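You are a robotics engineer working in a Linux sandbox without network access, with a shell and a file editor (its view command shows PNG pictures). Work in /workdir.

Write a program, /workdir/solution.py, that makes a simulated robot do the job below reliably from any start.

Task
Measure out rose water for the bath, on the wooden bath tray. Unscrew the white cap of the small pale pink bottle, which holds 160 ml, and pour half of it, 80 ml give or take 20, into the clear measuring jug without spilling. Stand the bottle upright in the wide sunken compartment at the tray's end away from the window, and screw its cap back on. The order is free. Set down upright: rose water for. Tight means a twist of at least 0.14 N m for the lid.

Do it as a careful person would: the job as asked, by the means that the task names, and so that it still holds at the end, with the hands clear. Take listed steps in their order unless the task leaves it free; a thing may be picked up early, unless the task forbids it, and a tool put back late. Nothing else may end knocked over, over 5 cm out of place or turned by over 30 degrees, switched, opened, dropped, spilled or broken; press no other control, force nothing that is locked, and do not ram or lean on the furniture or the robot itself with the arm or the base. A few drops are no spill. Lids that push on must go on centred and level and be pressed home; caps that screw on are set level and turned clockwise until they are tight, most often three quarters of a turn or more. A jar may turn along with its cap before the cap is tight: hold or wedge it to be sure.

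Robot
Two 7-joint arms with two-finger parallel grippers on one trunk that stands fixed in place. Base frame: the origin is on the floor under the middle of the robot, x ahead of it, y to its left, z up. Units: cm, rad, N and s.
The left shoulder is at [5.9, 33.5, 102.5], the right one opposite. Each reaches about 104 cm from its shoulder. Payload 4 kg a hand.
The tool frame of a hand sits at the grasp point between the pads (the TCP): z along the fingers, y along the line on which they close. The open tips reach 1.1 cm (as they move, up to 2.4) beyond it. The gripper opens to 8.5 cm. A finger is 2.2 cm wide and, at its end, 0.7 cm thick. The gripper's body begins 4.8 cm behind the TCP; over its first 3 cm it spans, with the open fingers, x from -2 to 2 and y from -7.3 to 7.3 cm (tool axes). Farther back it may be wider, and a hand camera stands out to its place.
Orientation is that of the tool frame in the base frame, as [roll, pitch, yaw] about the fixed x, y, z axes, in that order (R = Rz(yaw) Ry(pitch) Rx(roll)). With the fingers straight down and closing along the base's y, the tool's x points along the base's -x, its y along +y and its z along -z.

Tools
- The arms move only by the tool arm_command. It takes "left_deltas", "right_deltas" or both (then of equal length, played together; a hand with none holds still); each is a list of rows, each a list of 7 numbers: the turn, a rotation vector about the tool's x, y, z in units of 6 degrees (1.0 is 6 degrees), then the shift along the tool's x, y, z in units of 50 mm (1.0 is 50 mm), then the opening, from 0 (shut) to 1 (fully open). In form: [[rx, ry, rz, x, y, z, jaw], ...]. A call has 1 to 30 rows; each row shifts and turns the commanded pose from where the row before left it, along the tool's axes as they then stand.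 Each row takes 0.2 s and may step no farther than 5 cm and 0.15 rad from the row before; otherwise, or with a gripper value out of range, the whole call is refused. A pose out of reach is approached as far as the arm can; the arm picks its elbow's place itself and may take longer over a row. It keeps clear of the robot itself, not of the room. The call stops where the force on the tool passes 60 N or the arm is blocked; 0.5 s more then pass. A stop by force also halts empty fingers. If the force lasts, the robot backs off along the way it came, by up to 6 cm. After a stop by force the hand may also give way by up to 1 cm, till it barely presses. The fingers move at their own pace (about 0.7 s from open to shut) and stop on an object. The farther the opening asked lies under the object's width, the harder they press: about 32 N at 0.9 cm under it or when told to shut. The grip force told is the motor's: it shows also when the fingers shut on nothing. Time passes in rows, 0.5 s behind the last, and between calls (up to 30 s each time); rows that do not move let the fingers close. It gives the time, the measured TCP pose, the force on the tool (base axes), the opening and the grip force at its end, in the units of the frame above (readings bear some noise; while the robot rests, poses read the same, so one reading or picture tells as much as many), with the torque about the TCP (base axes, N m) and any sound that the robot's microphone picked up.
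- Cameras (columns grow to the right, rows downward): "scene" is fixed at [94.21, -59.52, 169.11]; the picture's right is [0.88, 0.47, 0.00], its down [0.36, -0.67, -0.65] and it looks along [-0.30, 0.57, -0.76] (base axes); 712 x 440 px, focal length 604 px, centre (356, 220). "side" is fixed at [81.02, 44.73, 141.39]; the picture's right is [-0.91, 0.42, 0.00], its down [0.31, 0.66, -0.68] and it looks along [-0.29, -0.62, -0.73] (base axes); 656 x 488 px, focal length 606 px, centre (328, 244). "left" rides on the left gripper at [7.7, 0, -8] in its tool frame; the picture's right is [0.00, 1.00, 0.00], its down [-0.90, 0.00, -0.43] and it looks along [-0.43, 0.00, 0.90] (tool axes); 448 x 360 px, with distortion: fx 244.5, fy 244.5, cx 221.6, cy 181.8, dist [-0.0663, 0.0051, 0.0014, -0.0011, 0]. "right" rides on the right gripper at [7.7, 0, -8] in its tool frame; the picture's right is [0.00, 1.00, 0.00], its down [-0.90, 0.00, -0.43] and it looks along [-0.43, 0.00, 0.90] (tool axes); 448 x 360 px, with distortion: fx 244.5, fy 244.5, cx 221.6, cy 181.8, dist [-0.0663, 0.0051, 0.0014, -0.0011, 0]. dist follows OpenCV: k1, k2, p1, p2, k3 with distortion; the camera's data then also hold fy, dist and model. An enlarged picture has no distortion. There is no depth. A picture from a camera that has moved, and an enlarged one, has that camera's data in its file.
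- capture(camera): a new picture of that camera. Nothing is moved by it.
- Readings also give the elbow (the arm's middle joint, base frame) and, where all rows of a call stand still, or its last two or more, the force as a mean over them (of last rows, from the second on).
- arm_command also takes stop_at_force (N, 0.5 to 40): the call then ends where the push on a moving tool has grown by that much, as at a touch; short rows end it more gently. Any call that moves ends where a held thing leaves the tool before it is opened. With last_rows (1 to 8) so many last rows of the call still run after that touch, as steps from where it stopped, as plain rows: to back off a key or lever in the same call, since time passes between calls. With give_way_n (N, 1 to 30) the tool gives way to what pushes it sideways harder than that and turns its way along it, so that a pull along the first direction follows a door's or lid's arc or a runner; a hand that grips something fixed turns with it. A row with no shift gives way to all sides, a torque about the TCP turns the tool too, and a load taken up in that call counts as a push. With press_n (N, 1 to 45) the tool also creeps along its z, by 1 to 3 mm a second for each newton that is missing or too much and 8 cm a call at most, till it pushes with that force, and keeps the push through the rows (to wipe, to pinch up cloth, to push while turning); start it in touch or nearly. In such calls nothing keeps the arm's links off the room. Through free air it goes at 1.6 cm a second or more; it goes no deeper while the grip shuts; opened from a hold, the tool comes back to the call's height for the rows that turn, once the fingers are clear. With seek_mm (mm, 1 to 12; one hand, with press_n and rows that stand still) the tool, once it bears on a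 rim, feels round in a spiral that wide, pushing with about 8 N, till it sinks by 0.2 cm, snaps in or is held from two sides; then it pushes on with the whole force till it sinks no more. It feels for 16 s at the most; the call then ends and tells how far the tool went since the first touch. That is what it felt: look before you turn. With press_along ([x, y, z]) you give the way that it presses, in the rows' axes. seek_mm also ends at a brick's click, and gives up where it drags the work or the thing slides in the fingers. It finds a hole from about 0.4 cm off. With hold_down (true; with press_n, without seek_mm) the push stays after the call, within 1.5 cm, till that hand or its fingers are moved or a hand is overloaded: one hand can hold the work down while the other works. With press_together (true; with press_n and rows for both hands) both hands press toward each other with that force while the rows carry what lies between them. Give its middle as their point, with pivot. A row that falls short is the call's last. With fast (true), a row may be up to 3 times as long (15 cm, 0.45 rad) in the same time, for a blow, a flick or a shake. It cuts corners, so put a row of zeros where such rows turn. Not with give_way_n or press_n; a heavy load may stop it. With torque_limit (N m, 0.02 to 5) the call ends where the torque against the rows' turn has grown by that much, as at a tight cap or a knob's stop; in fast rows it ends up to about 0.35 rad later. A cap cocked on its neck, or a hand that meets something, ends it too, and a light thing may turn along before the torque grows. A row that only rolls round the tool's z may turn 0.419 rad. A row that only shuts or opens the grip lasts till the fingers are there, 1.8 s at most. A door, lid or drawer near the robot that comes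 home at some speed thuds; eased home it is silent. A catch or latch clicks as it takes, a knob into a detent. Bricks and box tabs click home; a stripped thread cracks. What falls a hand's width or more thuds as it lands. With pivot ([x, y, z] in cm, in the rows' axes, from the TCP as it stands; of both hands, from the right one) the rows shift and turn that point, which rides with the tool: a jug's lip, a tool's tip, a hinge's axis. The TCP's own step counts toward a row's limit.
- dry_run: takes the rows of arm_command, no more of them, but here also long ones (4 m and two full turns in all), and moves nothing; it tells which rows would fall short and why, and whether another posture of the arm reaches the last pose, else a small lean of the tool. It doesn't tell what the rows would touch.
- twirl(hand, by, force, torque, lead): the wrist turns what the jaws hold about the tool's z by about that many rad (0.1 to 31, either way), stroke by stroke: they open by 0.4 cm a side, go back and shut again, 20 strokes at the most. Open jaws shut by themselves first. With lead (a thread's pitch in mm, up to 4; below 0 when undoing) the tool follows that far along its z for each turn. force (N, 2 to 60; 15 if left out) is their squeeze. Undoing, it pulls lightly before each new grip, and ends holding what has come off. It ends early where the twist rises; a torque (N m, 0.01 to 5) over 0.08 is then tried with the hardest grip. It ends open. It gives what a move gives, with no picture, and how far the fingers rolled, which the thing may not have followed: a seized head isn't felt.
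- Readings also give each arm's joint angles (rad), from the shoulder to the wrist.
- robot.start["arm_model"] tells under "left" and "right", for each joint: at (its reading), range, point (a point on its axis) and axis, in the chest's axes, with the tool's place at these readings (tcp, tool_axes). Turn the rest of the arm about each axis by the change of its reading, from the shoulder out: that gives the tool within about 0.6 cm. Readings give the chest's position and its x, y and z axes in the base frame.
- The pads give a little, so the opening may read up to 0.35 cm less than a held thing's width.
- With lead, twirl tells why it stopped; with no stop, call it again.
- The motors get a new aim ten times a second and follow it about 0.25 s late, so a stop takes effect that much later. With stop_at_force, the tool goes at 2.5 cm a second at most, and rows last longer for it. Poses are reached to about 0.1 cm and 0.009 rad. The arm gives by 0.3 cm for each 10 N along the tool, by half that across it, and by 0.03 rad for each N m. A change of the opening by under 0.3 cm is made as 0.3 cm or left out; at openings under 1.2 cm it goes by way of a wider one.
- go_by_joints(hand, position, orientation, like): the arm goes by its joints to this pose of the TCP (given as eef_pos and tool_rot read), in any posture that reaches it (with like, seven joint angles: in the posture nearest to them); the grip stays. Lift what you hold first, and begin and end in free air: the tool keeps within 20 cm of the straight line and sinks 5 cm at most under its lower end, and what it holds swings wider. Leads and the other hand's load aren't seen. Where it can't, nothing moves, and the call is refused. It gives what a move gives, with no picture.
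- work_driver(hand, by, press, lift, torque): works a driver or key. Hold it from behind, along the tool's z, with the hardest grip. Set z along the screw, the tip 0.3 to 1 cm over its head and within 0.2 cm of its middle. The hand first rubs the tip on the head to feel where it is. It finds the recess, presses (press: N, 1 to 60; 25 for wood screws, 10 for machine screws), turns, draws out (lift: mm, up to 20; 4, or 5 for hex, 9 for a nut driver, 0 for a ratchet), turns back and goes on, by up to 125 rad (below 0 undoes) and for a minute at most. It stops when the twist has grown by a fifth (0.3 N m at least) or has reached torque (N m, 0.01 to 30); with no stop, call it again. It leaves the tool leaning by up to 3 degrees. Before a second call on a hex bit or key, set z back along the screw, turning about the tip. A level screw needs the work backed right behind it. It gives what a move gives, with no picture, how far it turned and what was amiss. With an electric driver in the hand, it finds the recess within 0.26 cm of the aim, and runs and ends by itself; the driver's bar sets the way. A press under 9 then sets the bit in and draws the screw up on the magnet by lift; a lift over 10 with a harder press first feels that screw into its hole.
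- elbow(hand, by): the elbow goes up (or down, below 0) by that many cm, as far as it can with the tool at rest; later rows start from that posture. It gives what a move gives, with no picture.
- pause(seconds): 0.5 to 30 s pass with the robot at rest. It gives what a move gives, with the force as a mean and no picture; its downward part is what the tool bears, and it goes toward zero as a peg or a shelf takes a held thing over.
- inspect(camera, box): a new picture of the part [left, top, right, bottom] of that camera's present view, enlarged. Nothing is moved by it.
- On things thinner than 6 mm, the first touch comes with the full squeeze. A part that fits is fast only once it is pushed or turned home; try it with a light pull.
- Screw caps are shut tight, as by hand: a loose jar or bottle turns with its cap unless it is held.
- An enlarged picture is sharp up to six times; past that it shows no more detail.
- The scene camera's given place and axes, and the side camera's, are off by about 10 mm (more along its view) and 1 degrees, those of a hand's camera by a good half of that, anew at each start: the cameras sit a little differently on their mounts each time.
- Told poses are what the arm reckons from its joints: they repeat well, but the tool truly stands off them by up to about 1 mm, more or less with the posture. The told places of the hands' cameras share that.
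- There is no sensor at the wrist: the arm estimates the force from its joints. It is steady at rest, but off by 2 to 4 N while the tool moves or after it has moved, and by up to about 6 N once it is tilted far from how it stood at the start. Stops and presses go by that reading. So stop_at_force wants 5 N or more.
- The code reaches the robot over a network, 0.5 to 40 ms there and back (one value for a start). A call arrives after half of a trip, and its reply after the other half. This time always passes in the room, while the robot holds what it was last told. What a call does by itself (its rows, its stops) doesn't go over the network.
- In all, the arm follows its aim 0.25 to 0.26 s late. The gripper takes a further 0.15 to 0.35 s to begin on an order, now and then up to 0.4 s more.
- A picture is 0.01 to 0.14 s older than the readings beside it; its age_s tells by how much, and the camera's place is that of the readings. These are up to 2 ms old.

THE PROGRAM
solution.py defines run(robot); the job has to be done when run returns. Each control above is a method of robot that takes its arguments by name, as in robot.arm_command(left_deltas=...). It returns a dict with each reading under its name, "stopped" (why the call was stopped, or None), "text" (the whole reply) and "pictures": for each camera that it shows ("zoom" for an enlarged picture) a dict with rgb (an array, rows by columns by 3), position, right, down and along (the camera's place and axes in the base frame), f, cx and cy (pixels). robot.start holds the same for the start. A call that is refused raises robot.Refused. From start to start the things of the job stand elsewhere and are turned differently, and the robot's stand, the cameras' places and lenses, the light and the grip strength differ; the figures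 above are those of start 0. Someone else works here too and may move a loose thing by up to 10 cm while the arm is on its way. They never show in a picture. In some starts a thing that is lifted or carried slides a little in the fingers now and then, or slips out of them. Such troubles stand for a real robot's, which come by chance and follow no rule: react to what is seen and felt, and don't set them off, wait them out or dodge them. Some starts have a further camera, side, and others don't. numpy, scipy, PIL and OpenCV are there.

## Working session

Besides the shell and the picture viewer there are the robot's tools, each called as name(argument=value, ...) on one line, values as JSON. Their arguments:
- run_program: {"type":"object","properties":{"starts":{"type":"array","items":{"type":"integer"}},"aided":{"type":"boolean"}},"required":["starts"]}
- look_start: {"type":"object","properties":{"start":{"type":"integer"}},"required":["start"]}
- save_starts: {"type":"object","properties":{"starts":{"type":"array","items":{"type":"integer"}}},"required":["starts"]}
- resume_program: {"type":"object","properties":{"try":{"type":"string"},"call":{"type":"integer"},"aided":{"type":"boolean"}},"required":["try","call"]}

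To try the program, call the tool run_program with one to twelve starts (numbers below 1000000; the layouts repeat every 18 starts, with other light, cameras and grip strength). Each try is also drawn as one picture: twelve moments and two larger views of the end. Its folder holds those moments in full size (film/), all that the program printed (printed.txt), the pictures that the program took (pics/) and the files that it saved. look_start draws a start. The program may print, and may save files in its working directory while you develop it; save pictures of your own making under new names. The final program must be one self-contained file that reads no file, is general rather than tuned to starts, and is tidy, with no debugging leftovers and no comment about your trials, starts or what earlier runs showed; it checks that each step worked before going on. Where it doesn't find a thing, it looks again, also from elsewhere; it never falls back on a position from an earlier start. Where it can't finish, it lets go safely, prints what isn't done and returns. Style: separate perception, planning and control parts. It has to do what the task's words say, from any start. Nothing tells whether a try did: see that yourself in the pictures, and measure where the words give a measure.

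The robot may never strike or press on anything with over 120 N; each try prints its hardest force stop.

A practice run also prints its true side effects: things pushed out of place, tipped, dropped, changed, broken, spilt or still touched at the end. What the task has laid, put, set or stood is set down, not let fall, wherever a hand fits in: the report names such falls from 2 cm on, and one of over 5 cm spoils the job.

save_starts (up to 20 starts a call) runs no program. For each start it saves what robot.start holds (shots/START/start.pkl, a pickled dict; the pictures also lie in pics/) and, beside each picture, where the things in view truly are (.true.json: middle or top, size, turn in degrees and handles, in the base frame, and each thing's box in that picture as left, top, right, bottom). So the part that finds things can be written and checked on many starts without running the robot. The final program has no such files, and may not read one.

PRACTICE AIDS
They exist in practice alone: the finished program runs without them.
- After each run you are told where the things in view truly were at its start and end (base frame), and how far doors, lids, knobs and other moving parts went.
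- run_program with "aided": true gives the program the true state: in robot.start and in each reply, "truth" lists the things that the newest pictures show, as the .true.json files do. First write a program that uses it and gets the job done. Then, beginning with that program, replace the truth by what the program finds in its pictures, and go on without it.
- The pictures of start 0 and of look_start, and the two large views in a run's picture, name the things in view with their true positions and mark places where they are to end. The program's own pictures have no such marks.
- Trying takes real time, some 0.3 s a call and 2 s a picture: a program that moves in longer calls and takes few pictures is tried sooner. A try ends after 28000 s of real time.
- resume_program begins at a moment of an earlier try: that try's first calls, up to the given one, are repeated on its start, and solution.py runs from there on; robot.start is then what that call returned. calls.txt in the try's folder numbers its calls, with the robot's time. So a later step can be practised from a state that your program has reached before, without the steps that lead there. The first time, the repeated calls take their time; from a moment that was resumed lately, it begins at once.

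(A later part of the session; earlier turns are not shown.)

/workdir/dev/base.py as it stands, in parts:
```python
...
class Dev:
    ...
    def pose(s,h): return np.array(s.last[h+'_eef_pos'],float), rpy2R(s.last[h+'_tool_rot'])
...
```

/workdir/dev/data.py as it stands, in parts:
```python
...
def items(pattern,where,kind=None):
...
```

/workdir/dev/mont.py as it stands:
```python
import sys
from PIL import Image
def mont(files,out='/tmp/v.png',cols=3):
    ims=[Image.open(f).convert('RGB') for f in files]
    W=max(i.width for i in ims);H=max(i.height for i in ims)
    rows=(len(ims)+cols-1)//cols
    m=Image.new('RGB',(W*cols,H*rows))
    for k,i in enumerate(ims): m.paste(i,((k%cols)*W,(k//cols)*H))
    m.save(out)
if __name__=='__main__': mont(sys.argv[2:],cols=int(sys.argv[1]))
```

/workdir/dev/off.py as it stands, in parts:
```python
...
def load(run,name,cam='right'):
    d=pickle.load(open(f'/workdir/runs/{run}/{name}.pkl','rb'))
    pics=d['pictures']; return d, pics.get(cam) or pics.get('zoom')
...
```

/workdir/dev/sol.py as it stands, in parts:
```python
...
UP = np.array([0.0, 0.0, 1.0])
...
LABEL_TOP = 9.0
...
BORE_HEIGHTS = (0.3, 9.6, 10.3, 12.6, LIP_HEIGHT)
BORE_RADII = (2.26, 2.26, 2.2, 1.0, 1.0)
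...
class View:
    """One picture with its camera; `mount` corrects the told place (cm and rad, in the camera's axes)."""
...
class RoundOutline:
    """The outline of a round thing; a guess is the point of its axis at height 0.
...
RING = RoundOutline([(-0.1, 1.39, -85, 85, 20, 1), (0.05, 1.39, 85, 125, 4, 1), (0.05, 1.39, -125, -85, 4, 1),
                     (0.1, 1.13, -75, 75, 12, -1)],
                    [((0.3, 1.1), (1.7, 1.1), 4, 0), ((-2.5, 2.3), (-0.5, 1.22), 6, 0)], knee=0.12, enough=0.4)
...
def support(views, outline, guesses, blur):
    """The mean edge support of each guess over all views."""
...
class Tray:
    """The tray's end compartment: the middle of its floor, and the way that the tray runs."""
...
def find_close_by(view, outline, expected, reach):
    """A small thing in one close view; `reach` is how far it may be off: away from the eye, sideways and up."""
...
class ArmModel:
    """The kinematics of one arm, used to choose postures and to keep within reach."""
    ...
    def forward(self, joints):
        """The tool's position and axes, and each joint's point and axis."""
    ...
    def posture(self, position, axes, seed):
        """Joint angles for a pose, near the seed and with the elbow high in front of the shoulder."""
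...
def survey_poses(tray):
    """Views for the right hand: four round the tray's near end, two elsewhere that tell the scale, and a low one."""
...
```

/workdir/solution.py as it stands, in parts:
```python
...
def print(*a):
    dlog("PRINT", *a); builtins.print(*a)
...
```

View /workdir/dev/m.png

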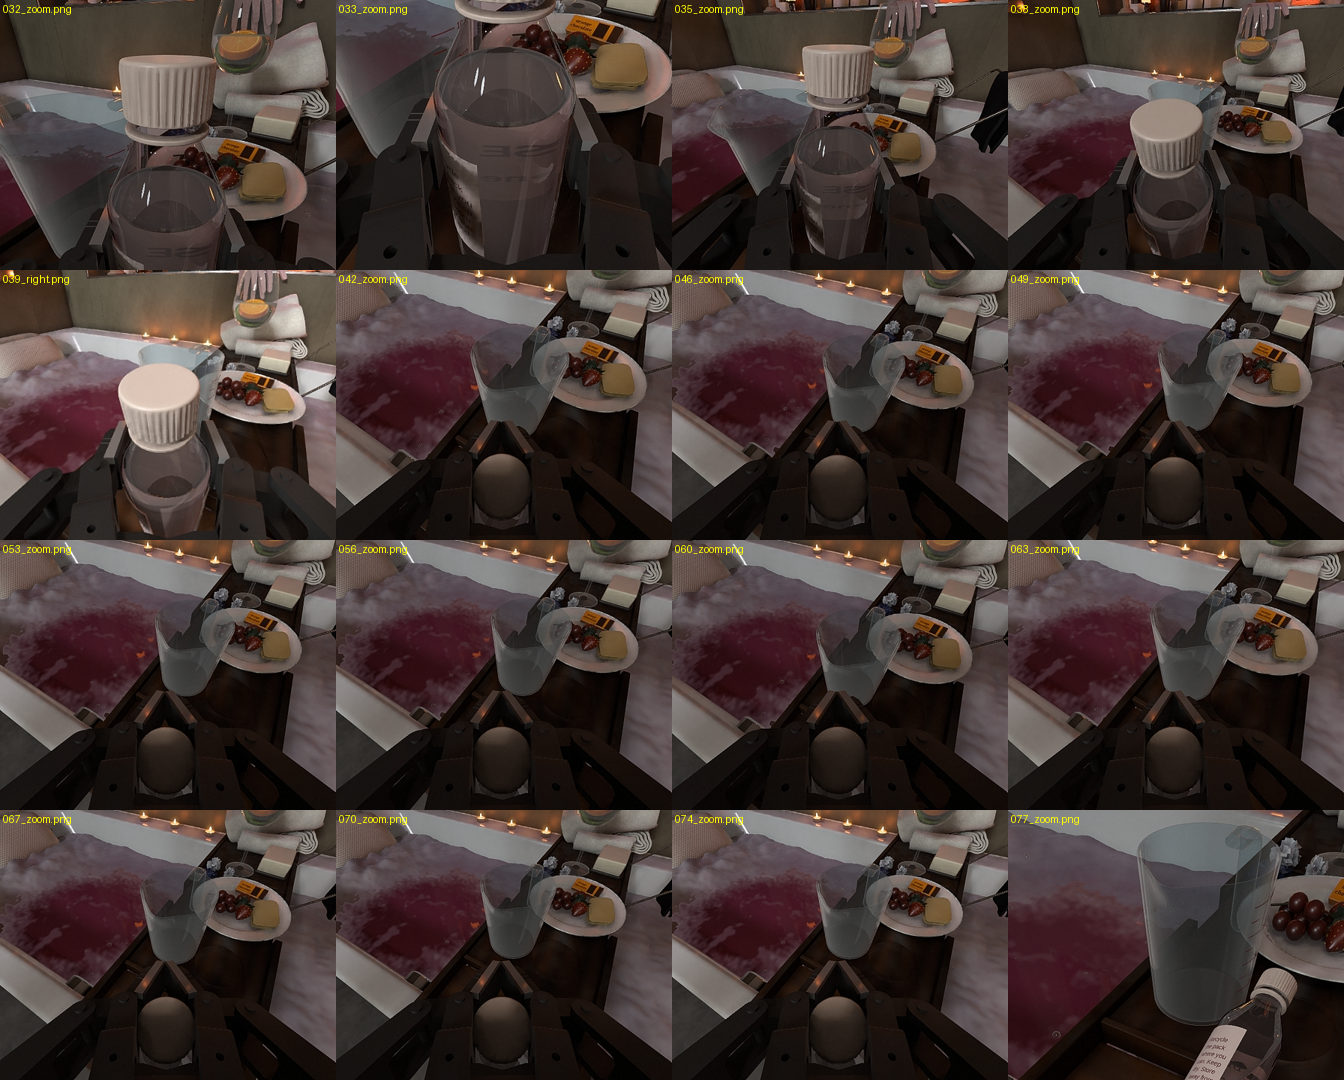

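run_program(starts=[5201,5202,5210], aided=true)

```text
start 5201: the program ran to its end; ended at 223 s after 101 calls; force stops 0; side effects: none; picture: runs/033_start5201/film.png
truly, at the start (base frame, cm): rose water bottle middle [76.8, -11.5, 66.2], turned 59.0 degrees; measuring jug middle [81.2, 1.0, 64.6], turned 0.0 degrees; bath tray's end compartment top [68.0, -4.0, 57.0], turned -90.0 degrees; lid middle [76.8, -11.5, 73.1], turned 59.0 degrees
truly, at the end (base frame, cm): rose water bottle middle [67.7, -3.1, 64.4], turned 45.0 degrees; measuring jug middle [81.2, 1.0, 64.6], turned 0.0 degrees; bath tray's end compartment top [68.0, -4.0, 57.0], turned -90.0 degrees; lid middle [67.7, -3.1, 71.3], turned 59.0 degrees; strawberry middle [92.4, -7.4, 60.3], turned 70.0 degrees; bunch of grapes middle [93.8, -3.3, 60.9], turned -80.0 degrees; cheese slice middle [94.5, -11.3, 60.6], turned -78.0 degrees; cheese slice middle [94.5, -11.1, 60.2], turned -83.0 degrees; snack plate middle [94.8, -6.2, 59.8], turned -90.0 degrees; strawberry middle [97.0, -6.4, 60.3], turned -78.0 degrees
truly, parts that move: wire book rest turns from 0 (shut) to 35 (open) degrees: -0 at the start, -0 to -0 on the way, -0 at the end
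Done.

start 5202: the program ran to its end; ended at 224 s after 103 calls; force stops 0; side effects: none; picture: runs/033_start5202/film.png
truly, at the start (base frame, cm): rose water bottle middle [76.2, -3.7, 66.2], turned 140.0 degrees; measuring jug middle [81.2, 6.0, 64.6], turned 0.0 degrees; bath tray's end compartment top [68.0, 1.0, 57.0], turned -90.0 degrees; lid middle [76.2, -3.7, 73.1], turned 140.0 degrees
truly, at the end (base frame, cm): rose water bottle middle [68.1, 1.1, 64.4], turned 135.0 degrees; measuring jug middle [81.2, 6.0, 64.6], turned 0.0 degrees; bath tray's end compartment top [68.0, 1.0, 57.0], turned -90.0 degrees; lid middle [68.1, 1.1, 71.3], turned 155.0 degrees; strawberry middle [92.4, -2.4, 60.3], turned 70.0 degrees; bunch of grapes middle [93.8, 1.7, 60.9], turned -80.0 degrees; cheese slice middle [94.5, -6.3, 60.6], turned -78.0 degrees; cheese slice middle [94.5, -6.1, 60.2], turned -83.0 degrees; snack plate middle [94.8, -1.2, 59.8], turned -90.0 degrees; strawberry middle [97.0, -1.4, 60.3], turned -78.0 degrees
truly, parts that move: wire book rest turns from 0 (shut) to 35 (open) degrees: -0 at the start, -0 to -0 on the way, -0 at the end
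Done.

start 5210: the program ran to its end; ended at 21 s after 6 calls; force stops 0; side effects: none; picture: runs/033_start5210/film.png
truly, at the start (base frame, cm): rose water bottle middle [81.0, -3.7, 66.2], turned -6.0 degrees; measuring jug middle [81.2, 6.0, 64.6], turned 0.0 degrees; bath tray's end compartment top [68.0, 1.0, 57.0], turned -90.0 degrees; lid middle [81.0, -3.7, 73.1], turned -6.0 degrees
truly, at the end (base frame, cm): rose water bottle middle [81.0, -3.7, 66.2], turned -6.0 degrees; measuring jug middle [81.2, 6.0, 64.6], turned 0.0 degrees; bath tray's end compartment top [68.0, 1.0, 57.0], turned -90.0 degrees; lid middle [81.0, -3.7, 73.1], turned -6.0 degrees; strawberry middle [92.4, -2.4, 60.3], turned 70.0 degrees; cheese slice middle [94.5, -6.2, 60.6], turned -78.0 degrees; cheese slice middle [94.5, -6.1, 60.2], turned -83.0 degrees; bunch of grapes middle [93.8, 1.7, 60.9], turned -80.0 degrees; snack plate middle [94.8, -1.2, 59.8], turned -90.0 degrees; strawberry middle [97.0, -1.4, 60.3], turned -78.0 degrees; chocolate bar middle [100.5, -2.3, 60.4], turned -101.0 degrees; orange slice middle [109.6, 2.5, 73.3], turned -97.0 degrees; make-up cloth middle [106.5, -18.6, 64.7], its own corners [[101.0, -19.0, 59.4], [112.5, -19.1, 60.3], [111.5, -18.4, 59.1], [100.0, -17.8, 59.7]], 12% lying open; bath tray middle [99.4, 1.0, 58.0], turned -90.0 degrees; wire book rest middle [109.2, -16.3, 66.7], turned to -0.0 degrees (shut 0.0, open 35.0); wine glass middle [111.2, 2.6, 69.7], turned -90.0 degrees
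truly, parts that move: wire book rest turns from 0 (shut) to 35 (open) degrees: -0 at the start, -0 to -0 on the way, -0 at the end
Trouble: it found no way there; nothing moved
Not done: pouring half of the rose water; standing the bottle
```

```bash
cd /workdir; cat dev/hook_peek.py; cat dev/brief.sh; dev/brief.sh 033_start5210 1 8 260; dev/brief.sh 033_start5202 24 42 260; grep -n "level" runs/033_start5201/log.txt; cat dev/events.py
```

```text
_do = _Job.do
def _peek(self):
    _do(self)
    jug = self.scene.jug
    self.right.move(*aimed(side_axes(np.radians(25), np.radians(-12)), jug + 3 * UP, 36))
    self.right.zoom(jug + 5 * UP, 8.0)
_Job.do = _peek
#!/bin/sh
# brief.sh RUN FROM TO : compact log
awk -v a=${2:-0} -v b=${3:-9999} '/^[0-9]+ /{n=$1} n>=a && n<=b' /workdir/runs/$1/log.txt | grep -v " inspect \(left\|right\)\| capture " | sed 's/ q \[[^]]*\]//; s/ J\[[^]]*\]t0y0//; s/; the commanded pose.*//; s/stopped in row/stop/' | cut -c1-${4:-230}
1 t1.2 make_room>shift left [57.18, 28.01, 95.08] w 8.53 F [-0.7, 1.3, 1.7]  B[81.0, -3.7, 66.2]t0y-6 
    search TRAY_AFAR [67.69  1.36 57.09 -0.  ] off [ 1.69  1.36  0.09 -0.  ] score 0.57  1.0s
2 t13.2 survey>look_from_all_sides>swing>swing right [72.13, -0.65, 89.47] w 8.53 F [-0.2, -2.2, 1.3]  B[81.0, -3.7, 66.2]t0y-6 L[81.0, -3.7, 73.1]t0y-6 
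4 t21.1 survey>look_from_all_sides>swing>swing right [73.78, -8.37, 86.53] w 8.53 F [0.1, -1.4, 0.6]  B[81.0, -3.7, 66.2]t0y-6 L[81.0, -3.7, 73.1]t0y-6 
6 survey>look_from_all_sides>swing>swing go_by_joints REFUSED it found no way there; nothing moved
PRINT Trouble: it found no way there; nothing moved
PRINT Not done: pouring half of the rose water; standing the bottle
24 t50.6 take>close>grip>stay right [76.1, -3.73, 66.44] w 4.68 F [1.6, -2.3, -0.2]  B[76.2, -3.7, 66.2]t0y140 L[76.2, -3.6, 73.1]t0y140 
    search CAP [76.06 -3.67 73.85] off [0.01 0.06 0.04] score 0.68  0.2s
    level 10.400000000000007 162 ml
27 t51.8 stand_at>carry>lift_to>bring right [76.08, -3.75, 68.4] w 4.68 F [1.9, -2.1, -2.2]  B[76.2, -3.7, 68.1]t0y140 L[76.1, -3.7, 75.1]t0y140 
    search CAP [76.02 -3.71 75.8 ] off [-0.06 -0.03 -0.01] score 0.69  0.2s
29 t56.1 stand_at>carry>bring right [67.86, 0.92, 68.41] w 4.68 F [0.2, -2.0, 0.7]  B[67.9, 1.0, 68.1]t0y140 L[67.9, 1.0, 75.1]t0y140 
    search CAP [67.76  0.96 75.83] off [-0.05 -0.    0.02] score 0.62  0.2s
31 t57.5 stand_at>set_down>lower>bring right [67.75, 0.87, 68.44] w 4.68 F [-0.7, -0.9, -0.1]  B[67.8, 0.9, 68.2]t0y140 L[67.8, 1.0, 75.1]t0y140 
    search CAP [67.78  0.96 75.85] off [ 0.21  0.09 -0.01] score 0.61  0.2s
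33 t62.8 stand_at>set_down>lower>feel_toward right [67.71, 0.88, 64.69] w 4.68 F [0.2, -3.2, 2.2]  B[67.8, 0.9, 64.4]t0y140 L[67.8, 1.0, 71.4]t0y140 ["stop 23 (right hand): the force on the tool changed by as much as was asked
    search CAP [67.7   0.94 72.06] off [-0.06 -0.06 -0.04] score 0.66  0.2s
35 t64.3 stand_at>set_down>grip>stay right [67.71, 0.87, 64.69] w 6.61 F [0.0, -2.7, 2.2]  B[67.8, 0.9, 64.4]t0y140 L[67.8, 0.9, 71.3]t0y140 
36 t65.7 stand_at>set_down>stay right [67.71, 0.88, 64.69] w 6.61 F [0.1, -2.8, 2.2]  B[67.8, 0.9, 64.4]t0y140 L[67.8, 0.9, 71.3]t0y140 
    search CAP [67.69  0.92 72.06] off [-0.01 -0.02  0.05] score 0.65  0.3s
38 t66.7 stand_at>set_down>close>move right [67.71, 0.87, 64.7] w 6.61 F [-0.1, -2.8, 2.2]  B[67.8, 0.9, 64.4]t0y140 L[67.8, 0.9, 71.3]t0y140 
39 t68.5 stand_at>set_down>close>grip>stay right [67.7, 0.9, 64.7] w 4.68 F [0.5, -2.8, 1.3]  B[67.8, 1.0, 64.4]t0y140 L[67.8, 1.0, 71.4]t0y140 
    search CAP [67.7   0.99 72.06] off [0.01 0.06 0.05] score 0.66  0.2s
41 t69.5 tip>move right [67.67, 0.93, 64.71] w 4.68 F [0.1, -1.9, 0.9]  B[67.8, 1.0, 64.4]t0y140 L[67.7, 1.1, 71.4]t0y140 
    search CAP [67.61  1.07 72.08] off [-0.08  0.1   0.01] score 0.64  0.2s
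36:26 read_level inspect right  B[76.7, -11.5, 66.2]t0y59 L[76.7, -11.5, 73.1]t0y59 J[81.2, 1.0, 64.6]t0y0
37:    level 10.400000000000007 162 ml
112:81 measure_out>read_level inspect right  B[67.8, -3.0, 64.4]t1y55 L[73.4, 15.1, 92.7]t30y-32 J[81.2, 1.0, 64.6]t0y0
113:    level 5.300000000000003 80 ml
"""Lists what is out of the ordinary in the logs: slides, stops, rejections, moved things."""
import re,sys,glob,numpy as np
np.set_printoptions(precision=1,suppress=True)
for f in sorted(sum([glob.glob(f'/workdir/runs/{a}/log.txt') for a in sys.argv[1:]],[]),key=lambda f:(f.split('_')[0],int(f.split('start')[1].split('/')[0]))):
    out=[];prev={};pB=pJ=None;levels=[];rolled=[];n=0;held=False
    for l in open(f):
        if l[0].isdigit(): n=int(l.split()[0])
        if 'REJECTED' in l: out.append(f'{n} '+' '.join(l.split()[1:2]+l.split()[-3:-1]))
        if 'REFUSED' in l or 'Trouble' in l or 'Not done' in l or 'Error' in l: out.append(l.strip()[:150])
        if l.startswith('    level'): levels.append(l.split()[2])
        if 'fingers rolled: ' in l: rolled.append(re.search(r'rolled: (-?[\d.]+)',l)[1][:4])
        if l[0].isdigit() and ('left the tool' in l or 'heard' in l or 'out of reach' in l or 'blocked' in l): out.append(f'{n} {l.split()[2][-28:]} '+l[l.index("['" if "['" in l else '["'):].strip()[:75])
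        if 'press' in l and 'stay' in l: out.append(f'{n} press')
        if re.search(r'set_on_neck>stay',l): out.append(f'{n} press/seek')
        m=re.match(r'(\d+) t[\d.]+ (\S+) (left|right) (\[.*?\]) w ([\d.]+)',l)
        T={k:(np.array(eval(v)),int(t)) for k,v,t in re.findall(r' ([BLJ])(\[[^]]*\])t(\d+)',l)}
        if 'J' in T:
            if pJ is not None and np.linalg.norm(T['J'][0]-pJ)>0.3: out.append(f"{n} {l.split()[2][-25:]} JUG MOVED {T['J'][0]-pJ}")
            pJ=T['J'][0]
        if m and m[3]=='right' and 'B' in T:
            now=4<float(m[5])<5.2; d=T['B'][0]-np.array(eval(m[4]))
            if now and held and 'tip_out' not in m[2] or (now and held and T['B'][1]<20):
                if np.linalg.norm(d-prev['B'][0])>0.35 or abs(T['B'][1]-prev['B'][1])>3: out.append(f"{n} {m[2][-25:]} slide {d-prev['B'][0]} tilt {prev['B'][1]}>{T['B'][1]}")
            if not('tip_out' in m[2] and T['B'][1]>20): prev['B']=(d,T['B'][1])
            if not now and not held and pB is not None and np.linalg.norm(T['B'][0]-pB)>0.6: out.append(f"{n} {m[2][-25:]} BOTTLE MOVED {T['B'][0]-pB}")
            held=now;pB=T['B'][0]
        if m and m[3]=='left' and 'L' in T:
            if 2<float(m[5])<3:
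                d=np.linalg.norm(T['L'][0]-np.array(eval(m[4])))
                if 'L' in prev and abs(d-prev['L'])>0.2: out.append(f"{n} {m[2][-25:]} cap slide {prev['L']:.1f}>{d:.1f} tilt {T['L'][1]}")
                prev['L']=d
            else: prev.pop('L',None)
    print(f.split('/')[-2],n,'calls ml',levels,'rolled',rolled)
    for o in out: print('     ',o)
```

```bash
cd /workdir; cat > dev/probe.py <<'EOF'
import numpy as np
def run(robot):
    r = robot.capture(camera="right")
    s = robot.start
    print({k: s[k] for k in s if k.startswith("right") or k in ("time", "stopped")})
    print(s["text"][:600])
    for cam in ("right", "scene", "side", "left"):
        try: r = robot.capture(camera=cam)
        except Exception as e: continue
        for t in r["truth"]:
            if t["name"] in ("rose water bottle", "lid"): print(cam, {k: t[k] for k in ("name", "centre", "tilt", "yaw")})
EOF
cp dev/probe.py solution.py
```

```text
(no output)
```

resume_program(try="032_start5202", call=29, aided=true)

```text
start 5202: the program ran to its end; ended at 56 s after 5 calls; force stops 0; side effects: rose water is still touched; picture: runs/034_start5202/film.png
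truly, at the start (base frame, cm): rose water bottle middle [76.2, -3.7, 66.2], turned 140.0 degrees; measuring jug middle [81.2, 6.0, 64.6], turned 0.0 degrees; bath tray's end compartment top [68.0, 1.0, 57.0], turned -90.0 degrees; lid middle [76.2, -3.7, 73.1], turned 140.0 degrees
truly, at the end (base frame, cm): rose water bottle middle [67.4, 0.6, 66.1], turned 133.0 degrees; measuring jug middle [81.2, 6.0, 64.6], turned 0.0 degrees; bath tray's end compartment top [68.0, 1.0, 57.0], turned -90.0 degrees; lid middle [66.3, 0.4, 73.0], turned 133.0 degrees; strawberry middle [92.4, -2.4, 60.3], turned 70.0 degrees; bunch of grapes middle [93.8, 1.7, 60.9], turned -80.0 degrees; snack plate middle [94.8, -1.2, 59.8], turned -90.0 degrees; cheese slice middle [94.5, -6.3, 60.6], turned -78.0 degrees; cheese slice middle [94.5, -6.1, 60.2], turned -83.0 degrees; strawberry middle [97.0, -1.4, 60.3], turned -78.0 degrees; chocolate bar middle [100.5, -2.3, 60.4], turned -101.0 degrees; bath tray middle [99.4, 1.0, 58.0], turned -90.0 degrees; crumpled wrapper middle [102.8, 8.6, 59.9], turned -80.0 degrees; crumpled tissue middle [105.4, 4.1, 60.4], turned -20.0 degrees; crumpled tissue middle [107.8, 8.8, 60.4], turned -60.0 degrees; orange slice middle [109.6, 2.5, 73.3], turned -97.0 degrees
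truly, parts that move: wire book rest turns from 0 (shut) to 35 (open) degrees: -0 at the start, -0 to -0 on the way, -0 at the end
{'stopped': None, 'time': 55.8, 'right_eef_pos': [67.71, 0.86, 68.47], 'right_tool_rot': [3.134, -1.447, 0.527], 'right_wrist_force': [0.8, -1.6, 2.4], 'right_torque': [0.36, 0.35, 0.52], 'right_width': 4.64, 'right_grasp_force': 26.4, 'right_joint angles': [0.314, 1.567, -0.216, 1.669, 0.171, -1.499, 0.232], 'right_elbow': [46.2, -20.51, 102.69], "right joints allow a turn about the tool's z of": [4.363, -4.189]}
time: 55.8
left_eef_pos: [50.46, 28.0, 103.04]
left_tool_rot: [3.141, 0.0, -3.142]
left_wrist_force: [0.3, -0.8, -0.2]
left_torque: [0.19, 0.04, -0.19]
left_width: 8.51
left_grasp_force: 0.1
left_joint angles: [-0.332, 0.426, -0.665, 1.464, 0.265, 1.342, 2.791]
left_elbow: [21.88, 39.2, 141.01]
right_eef_pos: [67.71, 0.86, 68.47]
right_tool_rot: [3.134, -1.447, 0.527]
right_wrist_force: [0.8, -1.6, 2.4]
right_torque: [0.36, 0.35, 0.52]
right_width: 4.64
right_grasp_force: 26.4
right_joint angles: [0.314, 1.567, -0.216, 1.669, 0.171, -1.499, 0.232]
right_elbow: [46.2, -20.51, 102.69]
right join
right {'name': 'rose water bottle', 'centre': [67.4, 0.6, 66.2], 'tilt': 9, 'yaw': 133.0}
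right {'name': 'lid', 'centre': [66.4, 0.4, 73.0], 'tilt': 9, 'yaw': 133.0}
scene {'name': 'rose water bottle', 'centre': [67.4, 0.6, 66.2], 'tilt': 9, 'yaw': 133.0}
scene {'name': 'lid', 'centre': [66.4, 0.4, 73.0], 'tilt': 9, 'yaw': 133.0}
side {'name': 'rose water bottle', 'centre': [67.4, 0.6, 66.1], 'tilt': 9, 'yaw': 133.0}
side {'name': 'lid', 'centre': [66.3, 0.4, 73.0], 'tilt': 9, 'yaw': 133.0}
left {'name': 'rose water bottle', 'centre': [67.4, 0.6, 66.1], 'tilt': 9, 'yaw': 133.0}
left {'name': 'lid', 'centre': [66.3, 0.4, 73.0], 'tilt': 9, 'yaw': 133.0}
```

resume_program(try="032_start5202", call=32, aided=true)

```text
start 5202: the program ran to its end; ended at 59 s after 5 calls; force stops 0; side effects: rose water is still touched; picture: runs/035_start5202/film.png
truly, at the start (base frame, cm): rose water bottle middle [76.2, -3.7, 66.2], turned 140.0 degrees; measuring jug middle [81.2, 6.0, 64.6], turned 0.0 degrees; bath tray's end compartment top [68.0, 1.0, 57.0], turned -90.0 degrees; lid middle [76.2, -3.7, 73.1], turned 140.0 degrees
truly, at the end (base frame, cm): rose water bottle middle [67.5, 1.9, 68.2], turned 134.0 degrees; measuring jug middle [81.2, 6.0, 64.6], turned 0.0 degrees; bath tray's end compartment top [68.0, 1.0, 57.0], turned -90.0 degrees; lid middle [68.6, 2.9, 75.0], turned 134.0 degrees; strawberry middle [92.4, -2.4, 60.3], turned 70.0 degrees; bunch of grapes middle [93.8, 1.7, 60.9], turned -80.0 degrees; snack plate middle [94.8, -1.2, 59.8], turned -90.0 degrees; cheese slice middle [94.5, -6.3, 60.6], turned -78.0 degrees; cheese slice middle [94.5, -6.1, 60.2], turned -83.0 degrees; strawberry middle [97.0, -1.4, 60.3], turned -78.0 degrees; chocolate bar middle [100.5, -2.3, 60.4], turned -101.0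 degrees; bath tray middle [99.4, 1.0, 58.0], turned -90.0 degrees; crumpled wrapper middle [102.8, 8.6, 59.9], turned -80.0 degrees; crumpled tissue middle [105.4, 4.1, 60.4], turned -20.0 degrees; crumpled tissue middle [107.8, 8.8, 60.4], turned -60.0 degrees; orange slice middle [109.6, 2.5, 73.3], turned -97.0 degrees
{'stopped': None, 'time': 58.6, 'right_eef_pos': [68.5, 2.57, 70.26], 'right_tool_rot': [-3.124, -1.087, 0.51], 'right_wrist_force': [1.1, -1.9, -1.5], 'right_torque': [0.52, 0.14, 0.48], 'right_width': 4.64, 'right_grasp_force': 26.4, 'right_joint angles': [0.342, 1.276, -0.241, 1.738, -0.007, -0.941, 0.253], 'right_elbow': [44.1, -20.01, 114.79], "right joints allow a turn about the tool's z of": [5.061, -4.712]}
time: 58.6
left_eef_pos: [50.45, 27.99, 103.04]
left_tool_rot: [3.141, 0.0, -3.142]
left_wrist_force: [0.2, -0.8, -0.1]
left_torque: [0.19, 0.03, -0.2]
left_width: 8.51
left_grasp_force: 0.1
left_joint angles: [-0.332, 0.426, -0.665, 1.464, 0.265, 1.342, 2.791]
left_elbow: [21.88, 39.2, 141.01]
right_eef_pos: [68.5, 2.57, 70.26]
right_tool_rot: [-3.124, -1.087, 0.51]
right_wrist_force: [1.1, -1.9, -1.5]
right_torque: [0.52, 0.14, 0.48]
right_width: 4.64
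right_grasp_force: 26.4
right_joint angles: [0.342, 1.276, -0.241, 1.738, -0.007, -0.941, 0.253]
right_elbow: [44.1, -20.01, 114.79]
right joi
right {'name': 'rose water bottle', 'centre': [67.5, 1.9, 68.2], 'tilt': 12, 'yaw': 134.0}
right {'name': 'lid', 'centre': [68.6, 2.9, 75.0], 'tilt': 12, 'yaw': 134.0}
scene {'name': 'rose water bottle', 'centre': [67.5, 1.9, 68.2], 'tilt': 12, 'yaw': 134.0}
scene {'name': 'lid', 'centre': [68.6, 2.9, 75.0], 'tilt': 12, 'yaw': 134.0}
side {'name': 'rose water bottle', 'centre': [67.5, 1.9, 68.2], 'tilt': 12, 'yaw': 134.0}
side {'name': 'lid', 'centre': [68.6, 2.9, 75.0], 'tilt': 12, 'yaw': 134.0}
left {'name': 'rose water bottle', 'centre': [67.5, 1.9, 68.2], 'tilt': 12, 'yaw': 134.0}
left {'name': 'lid', 'centre': [68.6, 2.9, 75.0], 'tilt': 12, 'yaw': 134.0}
```

```bash
cd /workdir; cut -c1-220 runs/033_start5210/log.txt; for s in 5201 5202; do grep "swing>swing" runs/033_start$s/log.txt | cut -c1-190; done; python3 - <<'EOF'
import pickle,numpy as np
s=pickle.load(open('runs/033_start5210/p000.pkl','rb'))
for side in('left','right'):
    print(side,s[side+'_eef_pos'],s[side+'_tool_rot'],s[side+'_joint angles'],s[side+'_elbow']); print(s['arm_model'][side]['range'])
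EOF
tail -32 runs/032_start5201/calls.txt | head -14; ls runs/032_start5201/pics/*zoom.png | tail -14
```

```text
1 t1.2 make_room>shift left [57.18, 28.01, 95.08] w 8.53 F [-0.7, 1.3, 1.7] q [-0.4   0.75 -0.94  1.38  0.61  1.31  2.58]  B[81.0, -3.7, 66.2]t0y-6 J[81.2, 6.0, 64.6]t0y0 
    search TRAY_AFAR [67.69  1.36 57.09 -0.  ] off [ 1.69  1.36  0.09 -0.  ] score 0.57  1.0s
2 t13.2 survey>look_from_all_sides>swing>swing right [72.13, -0.65, 89.47] w 8.53 F [-0.2, -2.2, 1.3] q [ 0.37  0.92 -0.42  1.09  0.78  0.89 -0.99]  B[81.0, -3.7, 66.2]t0y-6 L[81.0, -3.7, 73.1]t0y-6 J[81.2, 6.0, 64.6]t0y
3 survey>look_from_all_sides>look capture right  B[81.0, -3.7, 66.2]t0y-6 L[81.0, -3.7, 73.1]t0y-6 J[81.2, 6.0, 64.6]t0y0
4 t21.1 survey>look_from_all_sides>swing>swing right [73.78, -8.37, 86.53] w 8.53 F [0.1, -1.4, 0.6] q [ 0.07  0.96 -0.12  1.1  -0.6   0.87  1.44]  B[81.0, -3.7, 66.2]t0y-6 L[81.0, -3.7, 73.1]t0y-6 J[81.2, 6.0, 64.6]t0y0
5 survey>look_from_all_sides>look capture right  B[81.0, -3.7, 66.2]t0y-6 L[81.0, -3.7, 73.1]t0y-6 J[81.2, 6.0, 64.6]t0y0
6 survey>look_from_all_sides>swing>swing go_by_joints REFUSED it found no way there; nothing moved
PRINT Trouble: it found no way there; nothing moved
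PRINT Not done: pouring half of the rose water; standing the bottle
2 t13.7 survey>look_from_all_sides>swing>swing right [72.39, -5.34, 89.4] w 8.51 F [-1.4, -1.7, 0.7] q [ 0.28  0.87 -0.42  1.19  0.78  0.82 -0.96]  B[76.8, -11.5, 66.2]t0y59 L[76.8, -11.5, 7
4 t21.7 survey>look_from_all_sides>swing>swing right [74.15, -13.07, 86.54] w 8.51 F [-1.5, 1.0, -0.7] q [ 0.04  0.96 -0.01  1.11 -0.71  0.94  1.56]  B[76.8, -11.5, 66.2]t0y59 L[76.8, -11.5,
6 t28.2 survey>look_from_all_sides>swing>swing right [65.61, -16.6, 82.7] w 8.51 F [1.4, -2.5, 1.1] q [-0.04  0.84 -0.01  1.96  1.07 -0.72 -0.37]  B[76.8, -11.5, 66.2]t0y59 L[76.8, -11.5, 73
8 t34.2 survey>look_from_all_sides>swing>swing right [60.52, -6.67, 79.83] w 8.51 F [1.2, 1.2, 0.7] q [ 0.44  0.98 -0.36  2.09 -0.72 -1.1   0.35]  B[76.8, -11.5, 66.2]t0y59 L[76.8, -11.5, 73
10 t36.5 survey>look_from_all_sides>swing>swing right [63.92, -21.94, 85.58] w 8.51 F [0.7, 0.8, 1.2] q [ 0.06  0.68 -0.19  2.17 -0.19 -0.58  0.22]  B[76.8, -11.5, 66.2]t0y59 L[76.8, -11.5, 
12 t38.2 survey>look_from_all_sides>swing>swing right [72.84, -10.76, 87.06] w 8.51 F [-0.6, -0.5, -0.4] q [ 0.19  0.92 -0.25  1.94 -0.2  -0.91  0.28]  B[76.8, -11.5, 66.2]t0y59 L[76.8, -11.
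14 t40.9 survey>look_from_all_sides>swing>swing right [59.42, -14.54, 74.91] w 8.51 F [0.5, 0.7, 2.7] q [ 0.1   1.29 -0.09  2.26  0.3  -1.58  0.22]  B[76.8, -11.5, 66.2]t0y59 L[76.8, -11.5, 
2 t13.0 survey>look_from_all_sides>swing>swing right [73.24, -1.16, 87.81] w 8.51 F [0.9, -1.2, -0.1] q [ 0.36  0.95 -0.41  1.09  0.79  0.86 -0.98]  B[76.2, -3.7, 66.2]t0y140 L[76.2, -3.7, 7
4 t20.8 survey>look_from_all_sides>swing>swing right [75.08, -8.95, 84.92] w 8.51 F [0.8, -3.6, 0.6] q [ 0.07  1.02 -0.1   1.04 -0.61  0.9   1.46]  B[76.2, -3.7, 66.2]t0y140 L[76.2, -3.7, 73
6 t26.7 survey>look_from_all_sides>swing>swing right [66.55, -12.56, 81.13] w 8.51 F [1.1, 1.2, -0.9] q [ 0.01  0.89 -0.08  1.91  0.96 -0.66 -0.31]  B[76.2, -3.7, 66.2]t0y140 L[76.2, -3.7, 7
8 t32.5 survey>look_from_all_sides>swing>swing right [61.47, -2.72, 78.27] w 8.51 F [-0.1, -2.0, -0.4] q [ 0.47  1.04 -0.41  1.98 -0.77 -1.1   0.42]  B[76.2, -3.7, 66.2]t0y140 L[76.2, -3.7, 
10 t34.7 survey>look_from_all_sides>swing>swing right [64.93, -17.93, 84.04] w 8.51 F [0.6, -1.3, -1.5] q [ 0.12  0.74 -0.24  2.1  -0.35 -0.6   0.34]  B[76.2, -3.7, 66.2]t0y140 L[76.2, -3.7,
12 t36.3 survey>look_from_all_sides>swing>swing right [73.84, -6.64, 85.5] w 8.51 F [1.1, -2.4, 0.4] q [ 0.26  0.97 -0.26  1.85 -0.27 -0.89  0.32]  B[76.2, -3.7, 66.2]t0y140 L[76.2, -3.7, 73
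14 t39.0 survey>look_from_all_sides>swing>swing right [60.4, -10.63, 73.26] w 8.51 F [2.9, -1.3, -0.2] q [ 0.17  1.32 -0.13  2.17  0.22 -1.53  0.22]  B[76.2, -3.7, 66.2]t0y140 L[76.2, -3.7, 
left [57.23, 25.72, 95.08] [-3.14, 0.002, -3.14] [-0.353, 0.752, -0.939, 1.37, 0.606, 1.316, 2.538] [32.29, 43.51, 133.59]
[[-3.05433, 3.05433], [-2.19911, 2.19911], [-3.05433, 3.05433], [0.03491, 2.53073], [-3.05433, 3.05433], [-2.04204, 2.04204], [-3.05433, 3.05433]]
right [48.47, -24.57, 99.33] [3.142, 0.0, -3.141] [-0.4, 0.492, -0.902, 1.59, 0.401, 1.257, 2.571] [23.6, -41.3, 139.8]
[[-3.05433, 3.05433], [-2.19911, 2.19911], [-3.05433, 3.05433], [0.03491, 2.53073], [-3.05433, 3.05433], [-2.04204, 2.04204], [-3.05433, 3.05433]]
71 152.2 s arm_command
72 152.2 s inspect
73 157.3 s arm_command
74 157.3 s inspect
75 158.7 s arm_command
76 160.0 s arm_command
77 160.0 s inspect
78 161.1 s arm_command
79 162.7 s arm_command
80 162.7 s inspect
81 162.9 s inspect
82 163.0 s inspect
83 163.8 s arm_command
84 167.5 s go_by_joints
runs/032_start5201/pics/074_zoom.png
runs/032_start5201/pics/076_zoom.png
runs/032_start5201/pics/079_zoom.png
runs/032_start5201/pics/086_zoom.png
runs/032_start5201/pics/088_zoom.png
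runs/032_start5201/pics/090_zoom.png
runs/032_start5201/pics/093_zoom.png
runs/032_start5201/pics/096_zoom.png
runs/032_start5201/pics/099_zoom.png
runs/032_start5201/pics/100_zoom.png
runs/032_start5201/pics/101_zoom.png
runs/032_start5201/pics/105_zoom.png
runs/032_start5201/pics/118_zoom.png
runs/032_start5201/pics/123_zoom.png
```

View /workdir/runs/033_start5210/film.png

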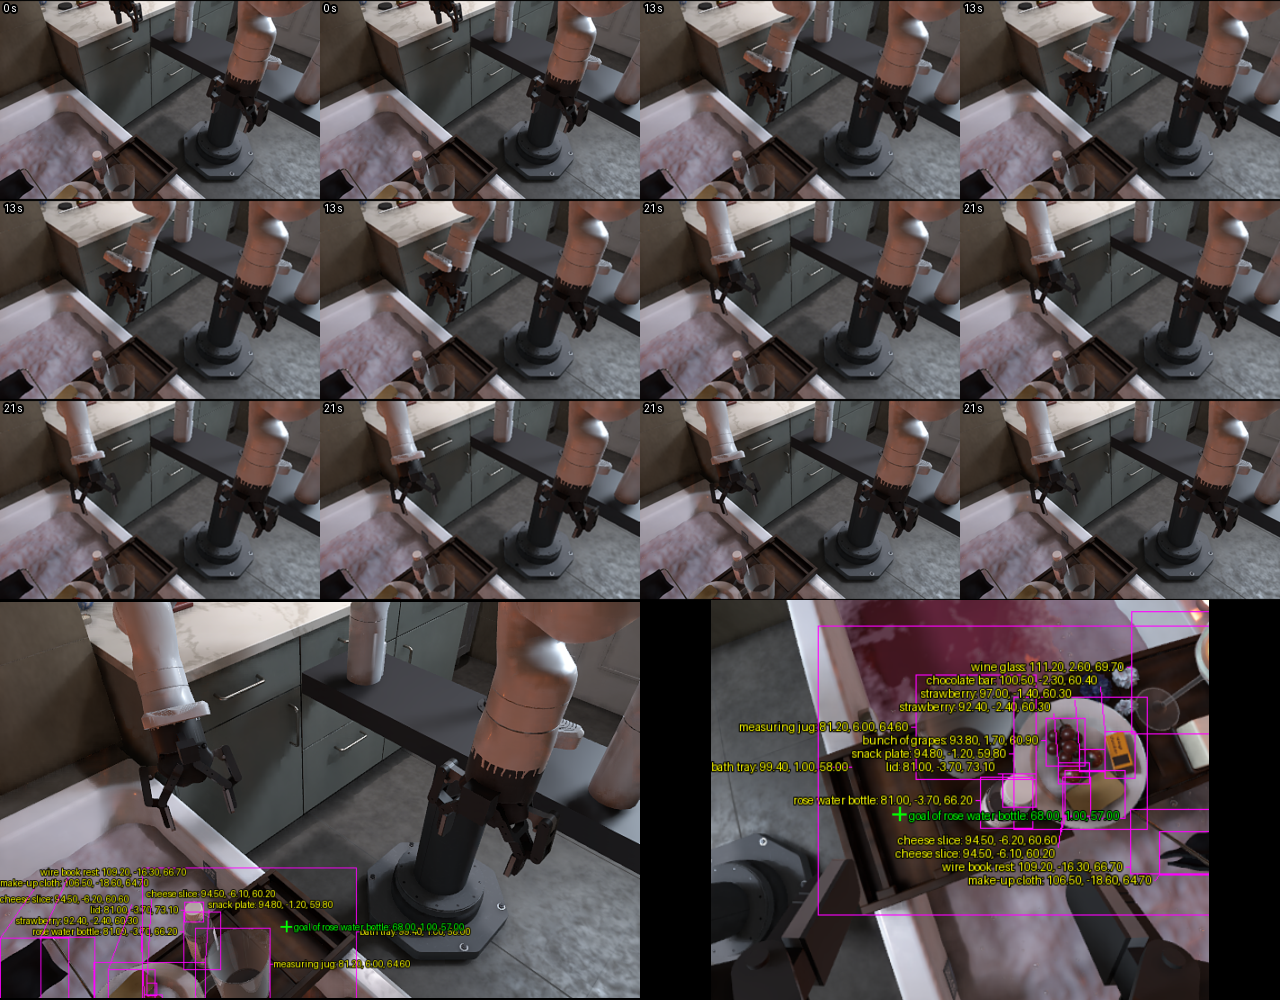

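```bash
cd /workdir; cat > dev/probe_tail.py <<'EOF'

def run(robot):
    np.set_printoptions(precision=2, suppress=True)
    import pickle
    start = pickle.load(open("/workdir/runs/033_start5210/p000.pkl", "rb")) if "arm_model" not in robot.start else robot.start
    print("arm_model" in robot.start)
    model = ArmModel(start, "right")
    poses = survey_poses(Tray(np.array([67.69, 1.36, 57.09]), 0.0))
    q0 = np.array(robot.start["right_joint angles"])
    def go(name, pose, like):
        kw = {} if like is None else {"like": list(map(float, like))}
        try:
            r = robot.go_by_joints(hand="right", position=pose[0].tolist(), orientation=Rotation.from_matrix(pose[1]).as_euler("xyz").tolist(), **kw)
            print(name, "ok", r["time"], r["right_joint angles"]); return True
        except robot.Refused as e:
            print(name, "refused", e, None if like is None else np.array(like)); return False
    def like(pose): return model.posture(*pose, [0.2, 1.0, -0.1, 1.5, 0.0, -0.9 - 1.2 * pose[1][2, 2], 0.1])
    q1 = like(poses[2])
    for s in np.linspace(0, 1, 9): print(model.forward(q0 + s * (q1 - q0))[0])
    for k in range(3):
        if go("again", poses[2], like(poses[2])): return
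    if go("next", poses[3], like(poses[3])):
        go("back", poses[2], like(poses[2]))
    go("back1", poses[1], like(poses[1]))
    go("fwd", poses[2], like(poses[2]))
EOF
cat dev/sol.py dev/probe_tail.py > solution.py
```

```text
(no output)
```

resume_program(try="033_start5210", call=5)

```text
start 5210: the program ran to its end; ended at 27 s after 1 calls; force stops 0; side effects: none; picture: runs/036_start5210/film.png
truly, at the start (base frame, cm): rose water bottle middle [81.0, -3.7, 66.2], turned -6.0 degrees; measuring jug middle [81.2, 6.0, 64.6], turned 0.0 degrees; bath tray's end compartment top [68.0, 1.0, 57.0], turned -90.0 degrees; lid middle [81.0, -3.7, 73.1], turned -6.0 degrees
truly, at the end (base frame, cm): rose water bottle middle [81.0, -3.7, 66.2], turned -6.0 degrees; measuring jug middle [81.2, 6.0, 64.6], turned 0.0 degrees; bath tray's end compartment top [68.0, 1.0, 57.0], turned -90.0 degrees; lid middle [81.0, -3.7, 73.1], turned -6.0 degrees; strawberry middle [92.4, -2.4, 60.3], turned 70.0 degrees; cheese slice middle [94.5, -6.2, 60.6], turned -78.0 degrees; cheese slice middle [94.5, -6.1, 60.2], turned -83.0 degrees; bunch of grapes middle [93.8, 1.7, 60.9], turned -80.0 degrees; snack plate middle [94.8, -1.2, 59.8], turned -90.0 degrees; strawberry middle [97.0, -1.4, 60.3], turned -78.0 degrees; chocolate bar middle [100.5, -2.3, 60.4], turned -101.0 degrees
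truly, parts that move: wire book rest turns from 0 (shut) to 35 (open) degrees: -0 at the start, -0 to -0 on the way, -0 at the end
True
[73.77 -8.31 86.62]
[ 74.75 -14.14  82.57]
[ 75.62 -19.13  80.36]
[ 76.35 -22.55  79.57]
[ 76.69 -23.95  79.7 ]
[ 76.22 -23.23  80.26]
[ 74.44 -20.6   80.94]
[ 70.91 -16.61  81.68]
[ 65.38 -11.95  82.7 ]
again ok 26.9 [0.019, 0.841, -0.089, 1.957, 0.922, -0.646, -0.286]
```

```bash
cd /workdir; python3 dev/mont.py 3 runs/032_start5201/pics/099_zoom.png runs/032_start5201/pics/100_zoom.png runs/032_start5201/pics/101_zoom.png; ls runs/033_start5201/pics | tail -22 | tr '\n' ' '
```

```text
080_left.json 080_left.png 086_zoom.json 086_zoom.png 088_zoom.json 088_zoom.png 090_zoom.json 090_zoom.png 093_zoom.json 093_zoom.png 096_zoom.json 096_zoom.png 099_zoom.json 099_zoom.png 100_zoom.json 100_zoom.png 104_zoom.json 104_zoom.png 117_zoom.json 117_zoom.png 122_zoom.json 122_zoom.png 
```

View /tmp/v.png

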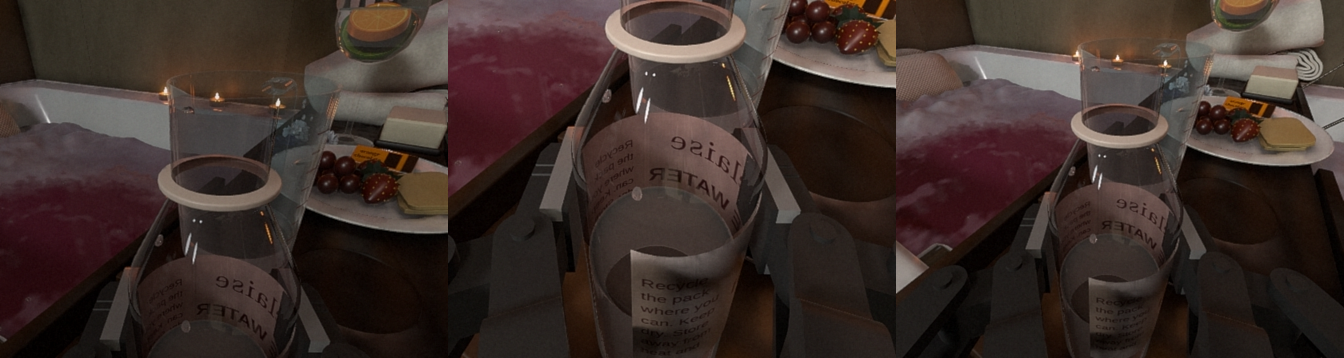

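```bash
cd /workdir; cat dev/data.py | head -60; cat runs/032_start5201/pics/100_zoom.json; grep mount runs/033_start5201/log.txt; ls runs | wc -l; ls runs/*/p0*.pkl | wc -l; du -sh runs
```

```text
import sys,pickle,glob,time; sys.path.insert(0,'/workdir/dev')
import sol
from sol import *
np.set_printoptions(precision=2, suppress=True, linewidth=220)
def items(pattern,where,kind=None):
    for f in sorted(glob.glob(f'/workdir/runs/{pattern}/p[0-9][0-9][0-9].pkl')):
        if f.endswith('p000.pkl'): continue
        d=pickle.load(open(f,'rb'))
        if all(w in d['where'] for w in where.split('&')):
            d['name']=f.split('/')[-2]+':'+f[-7:-4]
            d['view']=View(list(d['pictures'].values())[0],d['mount'])
            d['T']={t['name']:t for t in d.get('truth') or []}
            yield d
def canvas(v,gamma=0.75): return np.ascontiguousarray((255*(v.rgb/255.)**gamma).astype(np.uint8)[...,::-1])
def draw(im,v,O,g,col=(0,255,0)):
    for q in v.project(O(np.array(g,float)[None],v.position)[0][0]):
        if np.abs(q).max()<5000: cv2.circle(im,(int(q[0]*16),int(q[1]*16)),16,col,-1,cv2.LINE_AA,4)
    return im
def grid(ims,cols=3,size=(448,360),out='/tmp/v.png'):
    ims=[cv2.resize(i,size,interpolation=cv2.INTER_AREA) for i in ims]
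    while len(ims)%cols: ims.append(0*ims[0])
    cv2.imwrite(out,np.vstack([np.hstack(ims[i:i+cols]) for i in range(0,len(ims),cols)]))
def label(im,t): cv2.putText(im,t,(4,16),0,0.55,(0,255,255),1); return im
CAM=np.column_stack([[0,1,0],np.cross(unit(CAMERA_SIGHT),[0,1,0]),unit(CAMERA_SIGHT)])
def tool(v):
    A=v.told_axes@CAM.T
    return v.told_position-A@CAMERA_PLACE,A
{"position": [61.69, -6.65, 73.54], "right": [0.5011, -0.8654, -0.0016], "down": [-0.4667, -0.2687, -0.8426], "along": [0.7287, 0.423, -0.5385], "f": 355.4, "cx": 193.2, "cy": 81.3, "age_s": 0.106}    mount [-0.72  0.13  0.26] [-0.44 -0.26 -0.18]
154
3408
4.1G	runs
```

```bash
cd /workdir; cat > dev/lev.py <<'EOF'
from data import *
import json
from PIL import Image
def profile(view, foot, highest, knee=0.08, blur=1.5):
    heights = np.arange(1.5, highest, 0.05)
    arcs = [RoundOutline([(h, r, 125, 235, 40, 0)], [], knee=knee, enough=0) for h, r in zip(heights, np.interp(heights, BORE_HEIGHTS, BORE_RADII))]
    edges = np.array([support([view], a, foot[None], blur)[0] for a in arcs])
    scores = np.array([edges[i] - edges[i - 28:i - 6].mean() if i >= 28 else 0 for i in range(len(heights))])
    scores[np.abs(heights - LABEL_TOP) < 0.4] = 0
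    return heights, edges, scores
def load(f, mount):
    p = json.load(open(f + '.json')); p['rgb'] = np.array(Image.open(f + '.png').convert('RGB')); return View(p, mount)
if __name__ == '__main__':
    mount = np.r_[-0.72, 0.13, 0.26, np.radians([-0.44, -0.26, -0.18])]
    foot = find_close_by(load('/workdir/runs/032_start5201/pics/099_zoom', mount), RING, np.array([67.5, -3.1, 70]), [.8, .8, 1.2]) - 13 * UP
    print(foot)
    for n in ('100', '101'):
        h, e, s = profile(load(f'/workdir/runs/032_start5201/pics/{n}_zoom', mount), foot, 10.7)
        print(n, h[s.argmax()], s.max(), e[s.argmax()], 'second', s[np.abs(h - h[s.argmax()]) > 0.5].max())
    rows = []
    for d in items('*', 'read_level'):
        if d['name'][:3] < '015': continue
        first = 'measure_out' not in d['where']
        h, e, s = profile(d['view'], d['foot'], 11.8 if first else 10.7)
        k = s.argmax(); other = np.abs(h - h[k]) > 0.5
        rows.append((s[k], e[k], s[other].max(), h[other][s[other].argmax()], h[k], first, d['name']))
    rows.sort()
    print(len(rows))
    for r in rows[:25]: print('%.2f edge %.2f second %.2f at %.2f | h %.2f' % r[:5], r[5:])
    print('largest seconds', sorted([(round(r[2], 2), round(r[0], 2)) for r in rows])[-10:])
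EOF
cd dev; python3 lev.py
```

```text
[67.72 -3.07 57.23]
100 5.400000000000004 0.3822773924526745 0.4876272342829486 second 0.30009882845441244
101 6.450000000000005 0.31836222271208103 0.6058748343276716 second 0.31124511308854896Traceback (most recent call last):
  File "/workdir/dev/lev.py", line 21, in <module>
    for d in items('*', 'read_level'):
             ~~~~~^^^^^^^^^^^^^^^^^^^
  File "/workdir/dev/data.py", line 9, in items
    if all(w in d['where'] for w in where.split('&')):
       ~~~^^^^^^^^^^^^^^^^^^^^^^^^^^^^^^^^^^^^^^^^^^^
  File "/workdir/dev/data.py", line 9, in <genexpr>
    if all(w in d['where'] for w in where.split('&')):
                ~^^^^^^^^^
KeyError: 'where'
```

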